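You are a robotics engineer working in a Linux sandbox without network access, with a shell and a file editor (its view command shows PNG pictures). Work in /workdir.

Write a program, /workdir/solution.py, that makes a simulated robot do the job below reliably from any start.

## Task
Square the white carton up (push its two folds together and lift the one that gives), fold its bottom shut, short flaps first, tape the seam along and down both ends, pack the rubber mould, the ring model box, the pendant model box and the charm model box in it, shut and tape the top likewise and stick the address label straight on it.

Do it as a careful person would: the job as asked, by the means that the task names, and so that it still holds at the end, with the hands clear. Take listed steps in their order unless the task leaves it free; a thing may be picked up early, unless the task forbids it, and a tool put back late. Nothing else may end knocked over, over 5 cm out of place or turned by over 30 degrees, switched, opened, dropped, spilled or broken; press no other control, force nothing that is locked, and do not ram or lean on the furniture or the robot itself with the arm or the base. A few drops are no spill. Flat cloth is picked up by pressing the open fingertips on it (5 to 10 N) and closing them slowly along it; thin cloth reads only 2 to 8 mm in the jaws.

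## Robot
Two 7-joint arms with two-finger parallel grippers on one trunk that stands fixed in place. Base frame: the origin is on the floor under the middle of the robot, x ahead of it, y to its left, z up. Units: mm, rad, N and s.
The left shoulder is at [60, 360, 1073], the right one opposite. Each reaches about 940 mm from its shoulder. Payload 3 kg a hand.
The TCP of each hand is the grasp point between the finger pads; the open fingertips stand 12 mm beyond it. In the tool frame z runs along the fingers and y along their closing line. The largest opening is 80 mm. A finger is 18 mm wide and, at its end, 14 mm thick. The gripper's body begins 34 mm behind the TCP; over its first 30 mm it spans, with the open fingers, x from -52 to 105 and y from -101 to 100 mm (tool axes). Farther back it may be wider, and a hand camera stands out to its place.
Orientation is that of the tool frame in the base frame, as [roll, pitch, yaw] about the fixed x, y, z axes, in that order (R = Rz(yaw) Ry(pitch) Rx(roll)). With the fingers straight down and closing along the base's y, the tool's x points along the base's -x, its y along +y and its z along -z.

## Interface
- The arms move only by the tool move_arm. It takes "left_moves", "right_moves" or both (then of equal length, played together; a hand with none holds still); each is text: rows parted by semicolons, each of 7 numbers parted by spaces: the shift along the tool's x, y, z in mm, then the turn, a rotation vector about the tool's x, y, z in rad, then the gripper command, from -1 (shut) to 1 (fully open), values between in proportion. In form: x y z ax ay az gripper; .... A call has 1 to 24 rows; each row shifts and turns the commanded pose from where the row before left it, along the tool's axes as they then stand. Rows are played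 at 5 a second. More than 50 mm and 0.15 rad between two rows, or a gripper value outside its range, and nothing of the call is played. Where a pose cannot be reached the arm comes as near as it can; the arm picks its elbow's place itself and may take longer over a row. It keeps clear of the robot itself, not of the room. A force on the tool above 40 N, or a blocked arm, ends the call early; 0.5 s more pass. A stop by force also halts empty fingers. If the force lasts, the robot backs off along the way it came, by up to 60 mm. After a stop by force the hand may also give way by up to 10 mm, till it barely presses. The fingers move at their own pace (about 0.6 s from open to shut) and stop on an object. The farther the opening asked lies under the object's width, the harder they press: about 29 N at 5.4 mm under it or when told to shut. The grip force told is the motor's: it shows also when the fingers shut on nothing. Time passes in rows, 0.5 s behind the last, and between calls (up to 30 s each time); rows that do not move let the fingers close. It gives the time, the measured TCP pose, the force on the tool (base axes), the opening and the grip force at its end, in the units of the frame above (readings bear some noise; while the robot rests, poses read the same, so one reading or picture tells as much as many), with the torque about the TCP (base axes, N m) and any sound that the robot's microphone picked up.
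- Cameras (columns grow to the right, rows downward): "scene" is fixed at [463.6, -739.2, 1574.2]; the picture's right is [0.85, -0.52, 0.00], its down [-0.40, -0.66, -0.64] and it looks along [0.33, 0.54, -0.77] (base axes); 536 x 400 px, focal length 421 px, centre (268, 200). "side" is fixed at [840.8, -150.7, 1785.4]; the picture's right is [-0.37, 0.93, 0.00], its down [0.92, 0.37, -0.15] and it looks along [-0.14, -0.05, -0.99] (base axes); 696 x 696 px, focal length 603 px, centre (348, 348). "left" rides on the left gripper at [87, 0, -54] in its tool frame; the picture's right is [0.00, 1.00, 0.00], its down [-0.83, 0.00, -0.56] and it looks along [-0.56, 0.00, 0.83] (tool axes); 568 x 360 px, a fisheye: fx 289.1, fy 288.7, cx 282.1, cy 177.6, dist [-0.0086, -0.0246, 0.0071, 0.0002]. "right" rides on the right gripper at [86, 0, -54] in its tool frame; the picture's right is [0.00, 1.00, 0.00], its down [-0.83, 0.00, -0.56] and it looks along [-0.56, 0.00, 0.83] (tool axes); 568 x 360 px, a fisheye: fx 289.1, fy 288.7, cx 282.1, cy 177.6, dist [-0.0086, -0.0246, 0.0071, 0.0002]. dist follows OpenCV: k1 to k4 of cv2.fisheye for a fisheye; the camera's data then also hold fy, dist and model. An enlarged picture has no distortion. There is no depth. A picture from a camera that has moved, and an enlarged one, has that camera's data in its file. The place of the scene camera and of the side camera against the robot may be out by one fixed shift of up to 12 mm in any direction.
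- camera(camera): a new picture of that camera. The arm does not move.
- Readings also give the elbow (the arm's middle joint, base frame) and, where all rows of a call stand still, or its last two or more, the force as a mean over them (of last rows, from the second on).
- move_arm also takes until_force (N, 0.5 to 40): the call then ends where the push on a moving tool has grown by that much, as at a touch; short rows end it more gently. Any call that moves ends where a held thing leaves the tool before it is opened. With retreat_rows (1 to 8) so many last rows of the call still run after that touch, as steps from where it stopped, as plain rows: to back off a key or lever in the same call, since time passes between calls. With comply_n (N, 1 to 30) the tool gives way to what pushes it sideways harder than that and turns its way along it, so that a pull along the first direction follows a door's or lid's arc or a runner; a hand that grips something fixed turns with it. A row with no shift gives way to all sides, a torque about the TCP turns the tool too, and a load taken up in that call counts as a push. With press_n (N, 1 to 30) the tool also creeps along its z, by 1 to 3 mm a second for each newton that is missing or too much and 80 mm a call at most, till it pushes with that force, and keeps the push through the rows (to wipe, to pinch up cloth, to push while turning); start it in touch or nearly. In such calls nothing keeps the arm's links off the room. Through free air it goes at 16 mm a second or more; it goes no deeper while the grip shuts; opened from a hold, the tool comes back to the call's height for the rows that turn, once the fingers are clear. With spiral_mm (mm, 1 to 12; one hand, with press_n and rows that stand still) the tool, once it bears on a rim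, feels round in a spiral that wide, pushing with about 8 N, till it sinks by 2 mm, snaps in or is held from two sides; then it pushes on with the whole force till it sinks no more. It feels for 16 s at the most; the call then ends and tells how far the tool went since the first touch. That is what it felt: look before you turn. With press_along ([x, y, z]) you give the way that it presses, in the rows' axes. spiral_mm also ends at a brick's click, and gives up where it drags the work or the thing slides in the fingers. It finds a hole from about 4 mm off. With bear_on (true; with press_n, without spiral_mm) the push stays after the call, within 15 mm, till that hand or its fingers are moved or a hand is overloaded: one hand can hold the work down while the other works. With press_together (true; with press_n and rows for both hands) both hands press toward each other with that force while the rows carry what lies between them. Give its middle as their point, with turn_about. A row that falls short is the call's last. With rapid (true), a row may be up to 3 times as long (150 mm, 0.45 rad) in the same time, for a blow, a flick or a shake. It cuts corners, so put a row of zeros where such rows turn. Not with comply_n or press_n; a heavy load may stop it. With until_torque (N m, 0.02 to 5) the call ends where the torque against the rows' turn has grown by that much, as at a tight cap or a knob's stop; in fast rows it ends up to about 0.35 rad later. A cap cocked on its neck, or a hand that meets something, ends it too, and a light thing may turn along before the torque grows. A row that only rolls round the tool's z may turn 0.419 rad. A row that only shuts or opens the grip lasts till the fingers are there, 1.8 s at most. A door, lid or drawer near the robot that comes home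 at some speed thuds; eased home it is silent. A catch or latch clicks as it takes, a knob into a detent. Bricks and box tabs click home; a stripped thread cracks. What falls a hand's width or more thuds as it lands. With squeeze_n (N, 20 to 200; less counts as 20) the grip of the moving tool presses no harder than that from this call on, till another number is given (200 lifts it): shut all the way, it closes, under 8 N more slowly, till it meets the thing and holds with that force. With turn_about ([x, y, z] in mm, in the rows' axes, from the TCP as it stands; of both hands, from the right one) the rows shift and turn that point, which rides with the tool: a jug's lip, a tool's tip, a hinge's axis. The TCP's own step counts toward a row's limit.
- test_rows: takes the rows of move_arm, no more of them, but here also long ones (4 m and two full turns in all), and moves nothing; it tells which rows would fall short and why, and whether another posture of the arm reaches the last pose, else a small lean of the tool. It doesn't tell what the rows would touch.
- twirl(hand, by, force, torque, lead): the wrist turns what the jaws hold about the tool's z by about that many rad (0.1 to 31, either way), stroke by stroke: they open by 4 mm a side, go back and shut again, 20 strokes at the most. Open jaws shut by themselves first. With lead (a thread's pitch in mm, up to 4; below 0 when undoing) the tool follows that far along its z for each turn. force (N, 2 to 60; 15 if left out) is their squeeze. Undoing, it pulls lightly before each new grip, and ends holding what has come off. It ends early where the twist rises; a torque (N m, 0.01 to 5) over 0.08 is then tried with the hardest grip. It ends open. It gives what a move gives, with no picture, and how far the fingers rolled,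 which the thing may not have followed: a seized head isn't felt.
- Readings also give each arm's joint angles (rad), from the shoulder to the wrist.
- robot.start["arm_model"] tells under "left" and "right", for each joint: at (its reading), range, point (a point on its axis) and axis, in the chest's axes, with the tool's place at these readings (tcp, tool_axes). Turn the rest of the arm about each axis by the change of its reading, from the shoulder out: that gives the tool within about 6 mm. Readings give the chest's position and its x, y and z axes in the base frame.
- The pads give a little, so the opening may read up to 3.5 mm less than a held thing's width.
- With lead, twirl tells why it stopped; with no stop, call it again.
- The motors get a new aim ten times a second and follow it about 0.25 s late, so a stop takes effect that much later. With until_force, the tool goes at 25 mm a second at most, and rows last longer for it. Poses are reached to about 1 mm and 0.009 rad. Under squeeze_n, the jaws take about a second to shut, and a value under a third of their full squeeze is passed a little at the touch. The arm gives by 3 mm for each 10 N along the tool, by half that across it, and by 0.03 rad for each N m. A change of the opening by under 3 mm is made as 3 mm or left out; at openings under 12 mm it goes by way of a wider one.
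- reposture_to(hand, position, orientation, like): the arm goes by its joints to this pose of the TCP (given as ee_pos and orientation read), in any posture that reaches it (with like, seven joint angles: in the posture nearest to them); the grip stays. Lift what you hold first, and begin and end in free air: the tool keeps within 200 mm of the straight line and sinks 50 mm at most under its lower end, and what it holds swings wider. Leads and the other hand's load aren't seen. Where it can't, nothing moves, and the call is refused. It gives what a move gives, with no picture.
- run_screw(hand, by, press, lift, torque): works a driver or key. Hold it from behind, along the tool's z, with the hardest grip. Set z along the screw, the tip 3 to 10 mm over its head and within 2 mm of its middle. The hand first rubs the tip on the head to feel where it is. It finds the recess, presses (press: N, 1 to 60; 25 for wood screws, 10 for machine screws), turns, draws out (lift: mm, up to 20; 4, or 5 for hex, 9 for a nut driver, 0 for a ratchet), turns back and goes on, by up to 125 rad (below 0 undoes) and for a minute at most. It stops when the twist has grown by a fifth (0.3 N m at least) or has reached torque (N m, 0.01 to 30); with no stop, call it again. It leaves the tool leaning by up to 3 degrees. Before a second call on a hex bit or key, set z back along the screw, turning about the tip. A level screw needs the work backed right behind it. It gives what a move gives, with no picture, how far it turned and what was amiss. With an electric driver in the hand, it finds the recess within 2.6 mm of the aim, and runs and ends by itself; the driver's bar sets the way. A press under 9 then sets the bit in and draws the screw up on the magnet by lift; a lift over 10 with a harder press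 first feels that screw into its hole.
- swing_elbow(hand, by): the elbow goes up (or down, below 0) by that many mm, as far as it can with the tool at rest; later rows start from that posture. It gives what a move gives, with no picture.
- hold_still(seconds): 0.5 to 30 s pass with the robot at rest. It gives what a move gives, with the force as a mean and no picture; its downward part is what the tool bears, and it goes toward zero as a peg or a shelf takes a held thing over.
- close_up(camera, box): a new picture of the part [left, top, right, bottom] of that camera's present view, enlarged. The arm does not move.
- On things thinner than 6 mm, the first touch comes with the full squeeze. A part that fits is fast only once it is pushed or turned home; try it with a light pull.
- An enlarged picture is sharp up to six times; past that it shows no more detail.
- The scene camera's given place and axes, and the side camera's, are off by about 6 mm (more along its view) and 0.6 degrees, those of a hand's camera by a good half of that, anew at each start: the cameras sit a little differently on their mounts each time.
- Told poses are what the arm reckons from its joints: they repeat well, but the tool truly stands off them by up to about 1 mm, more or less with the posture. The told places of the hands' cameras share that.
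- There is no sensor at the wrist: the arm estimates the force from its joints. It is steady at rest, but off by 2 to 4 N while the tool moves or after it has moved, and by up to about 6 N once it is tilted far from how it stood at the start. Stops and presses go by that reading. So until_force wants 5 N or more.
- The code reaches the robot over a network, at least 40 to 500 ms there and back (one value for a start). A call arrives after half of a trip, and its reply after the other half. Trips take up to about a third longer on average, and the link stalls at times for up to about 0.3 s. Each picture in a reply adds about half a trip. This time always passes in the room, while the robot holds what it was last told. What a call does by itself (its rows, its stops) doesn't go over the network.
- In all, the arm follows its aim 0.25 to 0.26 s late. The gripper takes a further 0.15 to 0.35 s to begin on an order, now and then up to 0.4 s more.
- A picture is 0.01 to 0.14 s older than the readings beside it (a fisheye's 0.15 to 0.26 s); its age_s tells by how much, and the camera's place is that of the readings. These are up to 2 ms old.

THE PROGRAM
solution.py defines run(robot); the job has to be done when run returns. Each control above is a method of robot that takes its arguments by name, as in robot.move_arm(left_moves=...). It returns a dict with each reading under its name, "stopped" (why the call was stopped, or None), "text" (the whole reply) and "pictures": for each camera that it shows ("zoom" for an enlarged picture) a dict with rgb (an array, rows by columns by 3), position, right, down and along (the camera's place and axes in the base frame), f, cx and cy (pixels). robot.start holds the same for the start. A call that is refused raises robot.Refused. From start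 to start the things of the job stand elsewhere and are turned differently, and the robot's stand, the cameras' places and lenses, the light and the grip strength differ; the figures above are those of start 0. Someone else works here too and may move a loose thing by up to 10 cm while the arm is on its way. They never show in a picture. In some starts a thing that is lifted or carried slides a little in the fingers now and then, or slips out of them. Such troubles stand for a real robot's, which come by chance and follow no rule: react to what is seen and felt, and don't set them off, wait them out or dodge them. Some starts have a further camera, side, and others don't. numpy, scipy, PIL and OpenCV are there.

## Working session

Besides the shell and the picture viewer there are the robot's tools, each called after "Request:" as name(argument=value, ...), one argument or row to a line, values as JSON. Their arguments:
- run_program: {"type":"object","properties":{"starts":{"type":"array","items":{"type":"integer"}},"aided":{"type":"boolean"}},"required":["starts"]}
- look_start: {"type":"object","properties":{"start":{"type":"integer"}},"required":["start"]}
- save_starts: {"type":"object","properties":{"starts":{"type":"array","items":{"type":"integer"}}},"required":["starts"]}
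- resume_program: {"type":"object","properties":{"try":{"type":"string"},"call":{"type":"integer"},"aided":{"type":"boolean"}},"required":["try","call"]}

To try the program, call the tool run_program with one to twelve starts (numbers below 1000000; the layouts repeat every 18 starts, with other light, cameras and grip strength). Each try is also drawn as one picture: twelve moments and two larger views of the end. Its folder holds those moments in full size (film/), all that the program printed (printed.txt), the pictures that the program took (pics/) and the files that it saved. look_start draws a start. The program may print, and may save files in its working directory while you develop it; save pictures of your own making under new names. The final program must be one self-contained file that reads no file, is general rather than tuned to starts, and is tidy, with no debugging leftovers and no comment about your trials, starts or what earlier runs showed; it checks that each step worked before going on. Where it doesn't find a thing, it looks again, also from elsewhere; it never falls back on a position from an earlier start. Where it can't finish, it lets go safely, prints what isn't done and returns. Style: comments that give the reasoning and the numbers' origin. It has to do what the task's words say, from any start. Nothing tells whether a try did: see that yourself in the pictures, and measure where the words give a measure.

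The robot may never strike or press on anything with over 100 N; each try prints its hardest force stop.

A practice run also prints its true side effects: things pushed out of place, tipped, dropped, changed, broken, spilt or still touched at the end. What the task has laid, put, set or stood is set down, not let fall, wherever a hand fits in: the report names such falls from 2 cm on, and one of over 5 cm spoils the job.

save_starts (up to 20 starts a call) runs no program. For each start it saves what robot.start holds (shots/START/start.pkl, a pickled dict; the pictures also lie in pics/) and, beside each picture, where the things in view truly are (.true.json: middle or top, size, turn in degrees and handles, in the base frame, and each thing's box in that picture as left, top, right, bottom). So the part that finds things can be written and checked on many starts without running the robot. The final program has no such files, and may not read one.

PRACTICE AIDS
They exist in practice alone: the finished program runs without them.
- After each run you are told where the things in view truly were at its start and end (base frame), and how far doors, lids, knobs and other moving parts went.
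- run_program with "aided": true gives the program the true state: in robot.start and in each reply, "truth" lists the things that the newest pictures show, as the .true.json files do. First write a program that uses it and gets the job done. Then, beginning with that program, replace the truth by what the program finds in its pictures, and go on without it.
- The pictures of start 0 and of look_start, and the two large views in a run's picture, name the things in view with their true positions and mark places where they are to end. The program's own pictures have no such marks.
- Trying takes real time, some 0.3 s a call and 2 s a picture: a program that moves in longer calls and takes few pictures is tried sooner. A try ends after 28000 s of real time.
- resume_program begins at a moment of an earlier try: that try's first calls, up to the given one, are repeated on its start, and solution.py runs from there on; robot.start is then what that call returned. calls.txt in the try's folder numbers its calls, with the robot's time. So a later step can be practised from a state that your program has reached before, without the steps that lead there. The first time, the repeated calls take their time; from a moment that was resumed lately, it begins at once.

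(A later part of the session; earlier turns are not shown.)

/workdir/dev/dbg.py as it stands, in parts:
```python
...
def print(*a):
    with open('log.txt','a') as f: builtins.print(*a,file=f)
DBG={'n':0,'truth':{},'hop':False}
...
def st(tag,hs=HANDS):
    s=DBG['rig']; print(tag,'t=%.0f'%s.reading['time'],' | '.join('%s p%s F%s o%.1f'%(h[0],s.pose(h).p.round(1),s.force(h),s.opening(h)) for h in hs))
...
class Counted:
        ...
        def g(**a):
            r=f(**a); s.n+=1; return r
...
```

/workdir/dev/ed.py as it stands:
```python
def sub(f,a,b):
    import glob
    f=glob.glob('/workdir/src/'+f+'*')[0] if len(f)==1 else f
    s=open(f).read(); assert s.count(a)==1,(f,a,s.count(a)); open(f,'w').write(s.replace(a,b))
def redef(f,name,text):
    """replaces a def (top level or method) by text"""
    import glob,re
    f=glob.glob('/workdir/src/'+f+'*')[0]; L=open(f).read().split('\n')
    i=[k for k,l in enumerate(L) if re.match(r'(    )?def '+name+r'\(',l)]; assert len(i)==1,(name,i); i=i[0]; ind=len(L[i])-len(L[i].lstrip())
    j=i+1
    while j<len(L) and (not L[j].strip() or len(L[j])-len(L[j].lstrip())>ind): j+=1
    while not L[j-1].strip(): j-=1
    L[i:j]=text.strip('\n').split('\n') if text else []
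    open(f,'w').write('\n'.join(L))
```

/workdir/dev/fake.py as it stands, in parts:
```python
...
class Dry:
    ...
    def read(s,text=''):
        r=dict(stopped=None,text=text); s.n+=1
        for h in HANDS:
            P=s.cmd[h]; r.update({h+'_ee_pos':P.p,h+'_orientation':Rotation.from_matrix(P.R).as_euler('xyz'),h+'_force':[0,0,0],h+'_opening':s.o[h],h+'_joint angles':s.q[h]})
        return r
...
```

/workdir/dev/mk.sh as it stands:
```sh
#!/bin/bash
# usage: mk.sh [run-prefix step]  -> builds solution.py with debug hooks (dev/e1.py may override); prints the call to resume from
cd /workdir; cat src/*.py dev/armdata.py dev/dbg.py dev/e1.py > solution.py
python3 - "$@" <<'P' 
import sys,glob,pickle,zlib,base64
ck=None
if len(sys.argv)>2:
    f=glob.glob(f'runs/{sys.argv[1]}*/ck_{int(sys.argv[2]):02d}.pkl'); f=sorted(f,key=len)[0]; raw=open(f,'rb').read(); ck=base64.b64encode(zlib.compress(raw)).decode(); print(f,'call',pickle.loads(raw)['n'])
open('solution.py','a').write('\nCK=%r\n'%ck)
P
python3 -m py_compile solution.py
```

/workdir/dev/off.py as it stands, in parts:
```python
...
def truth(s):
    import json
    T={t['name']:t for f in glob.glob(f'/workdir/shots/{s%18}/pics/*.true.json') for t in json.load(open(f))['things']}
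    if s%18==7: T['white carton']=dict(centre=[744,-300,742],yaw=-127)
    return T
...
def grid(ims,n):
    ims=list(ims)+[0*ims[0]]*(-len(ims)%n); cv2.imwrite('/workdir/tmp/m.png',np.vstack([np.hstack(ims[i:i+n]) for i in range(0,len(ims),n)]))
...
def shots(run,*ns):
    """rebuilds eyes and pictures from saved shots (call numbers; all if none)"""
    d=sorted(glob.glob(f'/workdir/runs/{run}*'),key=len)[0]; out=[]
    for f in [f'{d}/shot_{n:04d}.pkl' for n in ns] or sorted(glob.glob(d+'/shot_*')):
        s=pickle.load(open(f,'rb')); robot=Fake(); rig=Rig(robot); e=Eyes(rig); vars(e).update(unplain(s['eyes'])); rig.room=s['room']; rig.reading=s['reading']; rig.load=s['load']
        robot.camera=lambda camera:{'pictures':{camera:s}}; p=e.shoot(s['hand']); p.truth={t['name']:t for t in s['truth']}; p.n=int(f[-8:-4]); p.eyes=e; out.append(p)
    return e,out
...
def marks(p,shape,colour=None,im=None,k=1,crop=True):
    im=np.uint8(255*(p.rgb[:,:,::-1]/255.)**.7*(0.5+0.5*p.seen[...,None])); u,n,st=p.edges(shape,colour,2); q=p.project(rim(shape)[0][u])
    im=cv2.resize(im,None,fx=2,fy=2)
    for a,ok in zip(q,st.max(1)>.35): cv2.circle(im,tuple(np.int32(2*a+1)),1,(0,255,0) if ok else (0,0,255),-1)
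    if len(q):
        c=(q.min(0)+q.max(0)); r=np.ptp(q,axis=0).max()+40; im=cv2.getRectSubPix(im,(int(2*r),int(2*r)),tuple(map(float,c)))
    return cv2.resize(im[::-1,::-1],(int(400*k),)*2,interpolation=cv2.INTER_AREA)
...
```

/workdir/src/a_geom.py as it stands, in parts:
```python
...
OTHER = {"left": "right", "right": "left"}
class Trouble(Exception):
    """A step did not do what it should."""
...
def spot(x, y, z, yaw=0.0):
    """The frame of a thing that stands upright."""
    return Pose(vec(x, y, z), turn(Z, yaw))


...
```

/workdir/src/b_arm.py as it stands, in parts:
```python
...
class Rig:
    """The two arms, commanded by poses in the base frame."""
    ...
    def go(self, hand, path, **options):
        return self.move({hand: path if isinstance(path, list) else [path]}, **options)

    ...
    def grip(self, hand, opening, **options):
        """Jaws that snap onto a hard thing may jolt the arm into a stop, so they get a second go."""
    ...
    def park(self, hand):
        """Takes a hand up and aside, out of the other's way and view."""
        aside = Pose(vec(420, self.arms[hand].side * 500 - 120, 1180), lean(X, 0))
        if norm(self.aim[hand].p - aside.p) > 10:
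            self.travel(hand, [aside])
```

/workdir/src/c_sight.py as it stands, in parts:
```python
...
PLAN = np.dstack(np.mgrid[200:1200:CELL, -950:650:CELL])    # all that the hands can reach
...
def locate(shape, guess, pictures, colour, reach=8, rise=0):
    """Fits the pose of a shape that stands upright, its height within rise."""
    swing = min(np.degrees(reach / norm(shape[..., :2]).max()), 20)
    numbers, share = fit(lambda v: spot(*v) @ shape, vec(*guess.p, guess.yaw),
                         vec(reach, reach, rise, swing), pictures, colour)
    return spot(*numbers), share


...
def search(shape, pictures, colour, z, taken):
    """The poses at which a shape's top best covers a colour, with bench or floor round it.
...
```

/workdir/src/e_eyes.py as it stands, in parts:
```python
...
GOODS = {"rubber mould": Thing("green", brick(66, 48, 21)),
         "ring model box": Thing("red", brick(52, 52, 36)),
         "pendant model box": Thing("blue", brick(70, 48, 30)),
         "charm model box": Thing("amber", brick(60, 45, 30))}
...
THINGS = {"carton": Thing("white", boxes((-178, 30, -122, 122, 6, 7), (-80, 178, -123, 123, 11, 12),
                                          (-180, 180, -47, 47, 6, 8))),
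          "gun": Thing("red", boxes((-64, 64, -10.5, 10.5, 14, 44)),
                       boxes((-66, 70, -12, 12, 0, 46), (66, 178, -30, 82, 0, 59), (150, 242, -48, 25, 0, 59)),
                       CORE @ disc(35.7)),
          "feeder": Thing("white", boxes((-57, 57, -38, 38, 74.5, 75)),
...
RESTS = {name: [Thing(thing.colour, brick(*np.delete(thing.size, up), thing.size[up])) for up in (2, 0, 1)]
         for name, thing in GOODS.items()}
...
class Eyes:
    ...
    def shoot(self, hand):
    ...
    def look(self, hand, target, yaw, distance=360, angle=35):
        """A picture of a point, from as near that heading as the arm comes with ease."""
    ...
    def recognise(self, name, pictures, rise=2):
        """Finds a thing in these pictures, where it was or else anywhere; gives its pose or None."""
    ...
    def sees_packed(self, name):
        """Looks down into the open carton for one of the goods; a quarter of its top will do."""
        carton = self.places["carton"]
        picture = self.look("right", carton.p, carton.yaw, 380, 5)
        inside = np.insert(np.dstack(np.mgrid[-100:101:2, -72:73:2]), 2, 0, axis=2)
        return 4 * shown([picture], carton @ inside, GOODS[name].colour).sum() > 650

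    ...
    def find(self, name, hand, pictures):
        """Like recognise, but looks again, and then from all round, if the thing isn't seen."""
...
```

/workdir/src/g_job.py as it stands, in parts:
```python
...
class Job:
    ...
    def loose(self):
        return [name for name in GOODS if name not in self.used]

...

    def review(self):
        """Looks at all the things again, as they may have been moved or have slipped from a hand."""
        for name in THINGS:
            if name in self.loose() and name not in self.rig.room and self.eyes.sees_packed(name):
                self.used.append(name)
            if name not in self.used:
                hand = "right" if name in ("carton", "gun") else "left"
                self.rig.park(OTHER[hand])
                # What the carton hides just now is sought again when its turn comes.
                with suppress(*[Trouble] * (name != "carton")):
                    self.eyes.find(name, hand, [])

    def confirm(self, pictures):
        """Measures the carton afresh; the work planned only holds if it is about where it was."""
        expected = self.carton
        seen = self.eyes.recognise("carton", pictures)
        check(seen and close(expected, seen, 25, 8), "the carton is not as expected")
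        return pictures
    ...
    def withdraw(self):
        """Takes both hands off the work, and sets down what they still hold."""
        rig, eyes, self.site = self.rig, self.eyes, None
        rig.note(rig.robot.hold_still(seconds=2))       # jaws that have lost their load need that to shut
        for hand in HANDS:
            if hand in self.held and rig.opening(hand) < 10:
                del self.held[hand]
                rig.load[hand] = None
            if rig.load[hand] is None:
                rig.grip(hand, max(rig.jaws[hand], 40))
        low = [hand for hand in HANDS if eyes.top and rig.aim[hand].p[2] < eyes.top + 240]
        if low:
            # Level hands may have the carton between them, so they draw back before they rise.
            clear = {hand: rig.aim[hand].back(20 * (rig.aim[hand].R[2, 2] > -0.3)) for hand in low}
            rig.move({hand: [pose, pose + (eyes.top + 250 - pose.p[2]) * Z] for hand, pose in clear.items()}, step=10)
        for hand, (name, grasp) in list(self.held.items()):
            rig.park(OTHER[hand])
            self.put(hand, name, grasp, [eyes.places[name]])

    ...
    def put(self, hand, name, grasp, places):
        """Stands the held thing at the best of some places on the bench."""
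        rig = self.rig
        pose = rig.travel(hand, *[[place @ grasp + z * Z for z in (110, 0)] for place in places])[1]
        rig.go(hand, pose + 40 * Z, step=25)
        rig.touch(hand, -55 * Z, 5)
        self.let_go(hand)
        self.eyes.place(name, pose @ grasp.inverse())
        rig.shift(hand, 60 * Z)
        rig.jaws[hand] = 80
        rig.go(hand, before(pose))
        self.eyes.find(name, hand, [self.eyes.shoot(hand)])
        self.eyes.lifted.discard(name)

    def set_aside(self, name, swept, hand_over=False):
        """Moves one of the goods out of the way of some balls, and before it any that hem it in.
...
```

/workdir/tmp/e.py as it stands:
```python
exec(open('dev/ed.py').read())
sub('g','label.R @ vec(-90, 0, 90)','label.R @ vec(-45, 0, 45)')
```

```bash
cd /workdir; for d in runs/105_*; do echo "# $d"; grep "EXP\|room\|NOW\|THEN\|FAILED\|  T \|thud\|aside" $d/log.txt | cut -c1-150; done
```

```text
# runs/105_start1
EXP rubber mould [48. 21. 66.]
room 15.0
FAILED the left arm cannot reach its work pick/hover/travel
EXP ring model box [52. 36. 52.]
room 9.064627934059672
NOW [52. 52. 36.]
  T v01_edge ring [498, -72, 766] y150.0 t88 carton [669, -246, 742] y-101.0 t0 lw=2
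THEN [52. 52. 36.]
  T v02_flat ring [498, -72, 766] y150.0 t88 carton [669, -246, 742] y-101.0 t0 lw=2
EXP pendant model box [48. 30. 70.]
room 15.0
NOW [48. 30. 70.]
  T v03_edge pendant [499, 194, 775] y120.0 t87 lw=2
  aside pendant model box True
THEN [70. 48. 30.]
  T v04_flat pendant [501, 90, 755] y-151.0 t0 carton [669, -246, 742] y-101.0 t0 lw=2
EXP charm model box [60. 30. 45.]
room 15.0
NOW [60. 45. 30.]
  T v05_edge charm [500, 211, 762] y-120.0 t90 lw=2
THEN [60. 45. 30.]
  T v06_flat charm [500, 211, 762] y-120.0 t90 lw=2
# runs/105_start13
EXP rubber mould [66. 21. 48.]
room 5.837546645896232
NOW [66. 21. 48.]
  T v01_edge rubber [540, 91, 764] y-52.0 t90 carton [541, -111, 742] y-96.0 t0 lw=2
  aside rubber mould True
THEN [66. 48. 21.]
  T v02_flat rubber [580, 109, 750] y-105.0 t0 carton [541, -111, 742] y-96.0 t0 lw=2
EXP ring model box [52. 36. 52.]
room 15.0
NOW [52. 52. 36.]
  T v03_edge ring [459, 91, 766] y60.0 t88 carton [541, -111, 742] y-96.0 t0 lw=2
THEN [52. 52. 36.]
  T v04_flat ring [459, 91, 766] y60.0 t88 carton [541, -111, 742] y-96.0 t0 lw=2
EXP pendant model box [70. 30. 48.]
room 15.0
NOW [70. 30. 48.]
  T v05_edge pendant [518, 251, 764] y-121.0 t87 carton [541, -111, 742] y-96.0 t0 lw=2
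  aside pendant model box True
THEN [70. 48. 30.]
  T v06_flat pendant [460, 230, 755] y150.0 t0 carton [541, -111, 742] y-96.0 t0 lw=2
EXP charm model box [45. 30. 60.]
room 15.0
NOW [45. 30. 60.]
  T v07_edge charm [617, 310, 770] y-30.0 t87 carton [541, -111, 742] y-96.0 t0 lw=2
  aside charm model box True
THEN [60. 45. 30.]
  T v08_flat charm [620, 250, 755] y16.0 t0 carton [541, -111, 742] y-96.0 t0 lw=2
# runs/105_start5
EXP rubber mould [66. 21. 48.]
room 9.314067479979187
NOW [66. 21. 48.]
  T v01_edge rubber [500, 190, 764] y66.0 t90 lw=2
  aside rubber mould True
THEN [66. 48. 21.]
  T v02_flat rubber [500, 109, 750] y-179.0 t0 carton [637, -156, 742] y-125.0 t0 lw=2
EXP ring model box [52. 36. 52.]
room 0.84368803548956
NOW [52. 52. 36.]
  T v03_edge ring [601, 68, 766] y-151.0 t88 carton [637, -156, 742] y-125.0 t0 lw=2
THEN [52. 52. 36.]
  T v04_flat ring [601, 68, 766] y-151.0 t88 carton [637, -156, 742] y-125.0 t0 lw=2
EXP pendant model box [70. 30. 48.]
room 4.321502086087245
NOW [70. 30. 48.]
  T v05_edge pendant [599, 190, 764] y-90.0 t87 carton [637, -156, 742] y-125.0 t0 lw=2
  aside pendant model box True
THEN [70. 48. 30.]
  T v06_flat pendant [660, 170, 755] y-180.0 t0 carton [637, -156, 742] y-125.0 t0 lw=2
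EXP charm model box [45. 30. 60.]
room 15.0
NOW [45. 30. 60.]
  T v07_edge charm [500, 232, 770] y120.0 t87 lw=2
  aside charm model box True
THEN [60. 45. 30.]
  T v08_flat charm [500, 249, 755] y-149.0 t0 carton [637, -156, 742] y-125.0 t0 lw=2
# runs/105_start9
EXP rubber mould [66. 21. 48.]
room 15.0
NOW [66. 21. 48.]
  T v01_edge rubber [419, -29, 764] y-36.0 t90 carton [493, -248, 742] y-88.0 t0 lw=2
  aside rubber mould True
THEN [66. 48. 21.]
  T v02_flat rubber [400, -10, 750] y103.0 t0 carton [493, -248, 742] y-88.0 t0 lw=2
EXP ring model box [52. 36. 52.]
room 15.0
NOW [52. 52. 36.]
  T v03_edge ring [599, 149, 766] y150.0 t88 carton [493, -248, 742] y-88.0 t0 lw=2
THEN [52. 52. 36.]
  T v04_flat ring [599, 149, 766] y150.0 t88 carton [493, -248, 742] y-88.0 t0 lw=2
EXP pendant model box [70. 30. 48.]
room 15.0
NOW [70. 30. 48.]
  T v05_edge pendant [460, 170, 764] y0.0 t90 carton [493, -248, 742] y-88.0 t0 lw=2
  aside pendant model box True
THEN [70. 48. 30.]
  T v06_flat pendant [420, 111, 755] y0.0 t0 carton [493, -248, 742] y-88.0 t0 lw=2
EXP charm model box [45. 30. 60.]
room 12.876590358722886
NOW [45. 30. 60.]
  T v07_edge charm [520, 32, 770] y-90.0 t87 carton [493, -248, 742] y-88.0 t0 lw=2
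  aside charm model box True
THEN [60. 45. 30.]
  T v08_flat charm [520, 29, 755] y90.0 t0 carton [493, -248, 742] y-88.0 t0 lw=2
```

```bash
cd /workdir && export OMP_NUM_THREADS=1 && sed -n 60,167p src/c_sight.py; cat > tmp/t1.py <<'P'
exec(open('/workdir/dev/off.py').read())
import re
ims=[]
for s in (1,5,9,13):
    L=open(f'runs/105_start{s}/log.txt').read().splitlines()
    for a,b in zip(L,L[1:]):
        if b.startswith('NOW') and (' ring ' in a or s==1 and 'charm' in a):
            n=int(re.search(r'#(\d+)',a)[1]); e,(p,)=shots(f'105_start{s}',n); name=[g for g in GOODS if g.startswith(a.split()[1])][0]; t=p.truth[name]; o=[]
            for th in RESTS[name]:
                for y in (0,90):
                    pose,sh=th.locate(e.places[name]@spot(0,0,0,y),[p],2); o.append('%.2f'%sh)
            print(s,a[:70],'|',' '.join(o))
            ims+=[marks(p,e.recognise(name,[p])@e.things[name].shape,GOODS[name].colour,k=.6)]
grid(ims,5)
P
python3 tmp/t1.py
```

```text
        self.shade = cv2.GaussianBlur(np.dstack([light[..., 1], 1.5 * hue]), (0, 0), 0.7)
        shares = softmax([-30 * ((hue - np.float32(h)) ** 2).sum(-1) for h in HUES.values()], axis=0)
        colours = dict(zip(HUES, shares))
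        # A blurred border passes through other hues on its way to the bench's.
        for name in ("green", "red", "blue", "amber"):
            colours[name] = np.minimum(cv2.dilate(colours[name], np.ones((5, 5))), 1 - shares[0])
        colours["white"] = colours["grey"] * expit(15 * light[..., 1])
        colours["dark"] = colours.pop("grey") - colours["white"]
        self.colours = {name: np.uint8(255 * share + 0.5) for name, share in colours.items()}

    def share(self, *colours):
        return sum(np.float32(self.colours[name]) for name in colours) / 255

    def edges(self, shape, colour, reach):
        """How much the picture shows of an edge at each mm across the visible edges of a shape.

        With a colour, only the outline counts, and only where that colour ends. Gives which
        points of the rim were used, their normals (in mm a pixel) and the strengths.
        """
        points, ways, owners = rim(shape)
        pixels = self.project(points)[:, None]
        normal = unit(self.project(points + ways)[:, None] - pixels)[..., ::-1] * (1, -1)
        used = sample(cv2.erode(self.seen, np.ones((9, 9))), pixels)[:, 0] > 0.99
        if colour:
            inside = self.outline(shape)
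            sense = sample(inside, pixels - 2.5 * normal) - sample(inside, pixels + 2.5 * normal)
            used &= np.abs(sense[:, 0]) > 0.9
            normal = normal * np.sign(sense)[..., None]
        used &= ~screened(points, owners, self.pose.p, shape)
        pixels, normal = pixels[used], normal[used]
        scale = norm(points[used] - self.pose.p)[:, None, None] / self.f
        line = pixels + np.arange(-reach, reach + 1)[:, None] * normal / scale
        strength = np.zeros(line.shape[:2])
        if used.any():
            image = self.share(colour) if colour else self.shade
            drop = sample(image, line - 1.3 * normal) - sample(image, line + 1.3 * normal)
            strength = np.maximum(drop, 0) if colour else 1 - np.exp(-(norm(drop) / 0.12) ** 2)
            strength *= sample(cv2.erode(self.seen, np.ones((7, 7))), line)
        return used, (normal * scale)[:, 0], strength


def rim(shape):
    """Points every 5 mm along a shape's edges, the directions of the edges there, and their boxes."""
    start, end = shape[:, EDGES].reshape(-1, 2, 3).transpose(1, 0, 2)
    count = norm(end - start).round() // 5
    edge, step = np.nonzero(np.arange(count.max()) < count[:, None])
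    way = (end - start)[edge]
    return start[edge] + way * ((step + 0.5) / count[edge])[:, None], unit(way), edge // len(EDGES)


def screened(points, owners, eye, shape):
    """Which points of a shape's rim lie behind one of its boxes, or where another joins on."""
    hidden = np.zeros(len(points), bool)
    for k, corners in enumerate(shape):
        sides = corners[[4, 2, 1]] - corners[0]
        start, way = np.array([points - corners[0], unit(eye - points)]) @ np.linalg.inv(sides)
        grown = np.where(owners == k, -0.05, 0.3)[:, None] / norm(sides)
        cuts = np.sort(np.array([-grown - start, 1 + grown - start]) / (way + 1e-9), axis=0)
        hidden |= cuts[1].min(1) > np.maximum(cuts[0].max(1), 0)
    return hidden


def climb(changes, slopes, offsets, strength, blurs):
    """Moves several sets of changes uphill in edge strength; gives the one that ends highest.

    A change shifts each point across its edge by offsets + change @ slopes. The points are
    drawn to the edges near them, as far as the blur reaches; those with none near don't count.
    """
    steps = np.arange(strength.shape[1])
    for blur in blurs:
        soft = gaussian_filter1d(np.dstack([strength, strength * steps]), blur, axis=1, mode="constant")
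        floor = 0.2 / (1 + blur)
        for _ in range(6):
            across = offsets + changes @ slopes
            mass, moment = sample(soft, np.dstack([across, np.indices(across.shape)[1]])).transpose(2, 0, 1)
            square = (slopes * (mass / (mass + floor))[:, None]) @ slopes.T + blur ** 2 * np.eye(len(slopes))
            pull = ((moment - mass * offsets) / (mass + floor)) @ slopes.T
            changes = np.linalg.solve(square, pull[..., None])[..., 0]
    return changes[np.argmax(np.log(mass + floor).sum(1) - norm(changes) ** 2 / 2)]


def fit(model, guess, spread, pictures, colour=None):
    """Varies the numbers of model(numbers), a shape, till its edges lie on those in the pictures.

    spread tells how far each number may be off; the first is a length. Gives the numbers and
    the share of the edges that fit.
    """
    rng, change = np.random.default_rng(0), np.zeros(len(guess))
    for width, tries in ((1, 60), (0.6, 30), (0.2, 6), (0, 1)):
        numbers, reach = guess + change * spread, int(4 * width * spread[0]) + 6
        shape = model(numbers)
        points, ways, _ = rim(shape)
        varied = np.array([rim(model(numbers + 0.01 * step))[0] for step in np.diag(spread)])
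        used, normals, strength = zip(*[picture.edges(shape, colour, reach) for picture in pictures])
        slopes = np.hstack([((picture.project(varied[:, u]) - picture.project(points[u])) * n).sum(-1) / 0.01
                            for picture, u, n in zip(pictures, used, normals)])
        strength = np.vstack(strength)
        if len(strength) < 8:
            return guess, 0
        few = slice(None, None, len(strength) * tries // 20000 + 1)
        change = climb(change + width * rng.normal(size=(tries, len(guess))), slopes[:, few],
                       (reach - change @ slopes)[few], strength[few], np.geomspace(1 + width * spread[0] / 2, 1, 4))
    # A shape that is off lengthwise still fits along its sides, so its ends count separately.
    sides = np.abs(np.vstack([ways[u] for u in used]) @ unit(shape[0, 4] - shape[0, 0])) > 0.7
    fits = strength[:, reach - 2:reach + 3].max(1) > 0.35
    return guess + change * spread, min(fits[part].sum() / (part.sum() + 3) for part in (sides, ~sides))


1   see ring #107 [491.5 -82.3 740.2] 150.4 moved 15.0 0.4 q86/1 true [4 | 0.87 0.87 0.87 0.35 0.87 0.35
1   see charm #206 [490.8 217.1 740.2] -118.6 moved 11.6 178.6 q81/2 tru | 0.70 0.48 0.38 0.46 0.81 0.27
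5   see ring #140 [610.2  56.3 740.1] -150.7 moved 17.1 0.7 q82/1 true [ | 0.83 0.83 0.87 0.21 0.87 0.21
9   see ring #158 [587.  157.6 739.9] -118.7 moved 15.1 178.7 q82/4 true | 0.78 0.86 0.87 0.35 0.87 0.35
13   see ring #144 [447.9  96.7 740.1] 60.6 moved 13.8 0.6 q82/1 true [45 | 0.83 0.87 0.87 0.30 0.87 0.30
```

View /workdir/tmp/m.png

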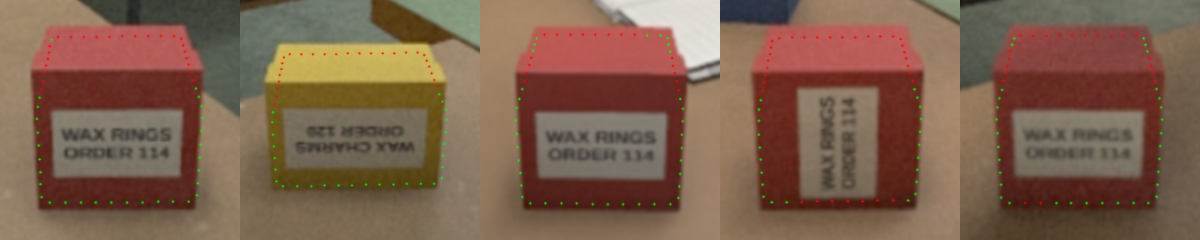

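```bash
cd /workdir && export OMP_NUM_THREADS=1 && cat > tmp/ed1.py <<'P'
exec(open('dev/ed.py').read())
redef('g','review','''    def review(self):
        """Looks at all the things again, as they may have been moved or have slipped from a hand."""
        eyes = self.eyes
        for name in THINGS:
            if name in self.loose() and name not in self.rig.room and eyes.sees_packed(name):
                self.used.append(name)
            if name not in self.used:
                hand = "right" if name in ("carton", "gun") else "left"
                self.rig.park(OTHER[hand])
                # What the carton hides just now is sought again when its turn comes.
                with suppress(*[Trouble] * (name != "carton")):
                    place = eyes.find(name, hand, [])
                    if name in GOODS and name in eyes.lifted:
                        # Seen aslant, a box on edge has the outline of one that lies flat.
                        eyes.find(name, hand, [eyes.look(hand, place.p, 0, 320, 5)])
                        eyes.lifted.discard(name)
''')
sub('g','''        del self.held[hand]

    def put''','''        self.eyes.lifted.discard(self.held.pop(hand)[0])

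    def put''')
sub('g','''        self.eyes.find(name, hand, [self.eyes.shoot(hand)])
        self.eyes.lifted.discard(name)
''','''        self.eyes.find(name, hand, [self.eyes.shoot(hand)])
''')
sub('g','''        eyes.lifted.discard(name)
        self.used.append(name)
''','''        self.used.append(name)
''')
P
python3 tmp/ed1.py; grep -n "lifted\|\.room\[name\]\|in self.rig.room" src/g_job.py src/e_eyes.py | cut -c1-170
```

```text
src/g_job.py:49:            if name in self.loose() and name not in self.rig.room and eyes.sees_packed(name):
src/g_job.py:57:                    if name in GOODS and name in eyes.lifted:
src/g_job.py:60:                        eyes.lifted.discard(name)
src/g_job.py:136:                if name not in stuck and clearance(swept, self.rig.room[name]) < 4:
src/g_job.py:194:                eyes.lifted.add(name)
src/g_job.py:200:                    del rig.room[name]
src/g_job.py:210:        self.eyes.lifted.discard(self.held.pop(hand)[0])
src/g_job.py:406:            if "gun" in eyes.lifted:
src/g_job.py:434:                eyes.lifted.discard("gun")
src/g_job.py:508:            lifted = {"left": rig.aim["left"] + -2 * Z, "right": rig.aim["right"] + 4 * Z}
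src/g_job.py:509:            rig.move({hand: [pose, pose + slide] for hand, pose in lifted.items()}, step=10)
src/g_job.py:547:        if eyes.lifted & set(self.used):    # what has fallen in may lie anywhere, so only the lid sets a limit
src/e_eyes.py:72:        self.lifted = set()                             # the things that may have fallen over
src/e_eyes.py:189:            for thing in RESTS[name] if name in self.lifted else [known]:
src/e_eyes.py:212:        self.places[name], self.rig.room[name] = pose, pose @ bulk
```

```bash
cd /workdir && export OMP_NUM_THREADS=1 && cat > dev/inject.py <<'P'
OOPS=5
_hop2=Rig.hop
def hop2(s,h,q):
    ok=_hop2(s,h,q); job=DBG['job']
    if ok and h in job.held and job.strips:
        if 'plan' not in DBG:
            g=np.random.default_rng(int(job.eyes.top*1e4)%9973); DBG['plan']={list(GOODS)[g.integers(4)]:g.integers(1,9),'gun':g.integers(5,12)}; print('  PLAN',DBG['plan'])
        n=job.held[h][0]
        if n in DBG['plan']:
            DBG['plan'][n]-=1
            if DBG['plan'][n]==0:
                st('  INJECT '+n,[h]); s.grip(h,80); s.go(h,s.aim[h],rest=3); s.grip(h,0); raise Trouble('injected drop of '+n)
    return ok
Rig.hop=hop2
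P
cp dev/inject.py dev/e1.py; dev/mk.sh
```

```text
(no output)
```

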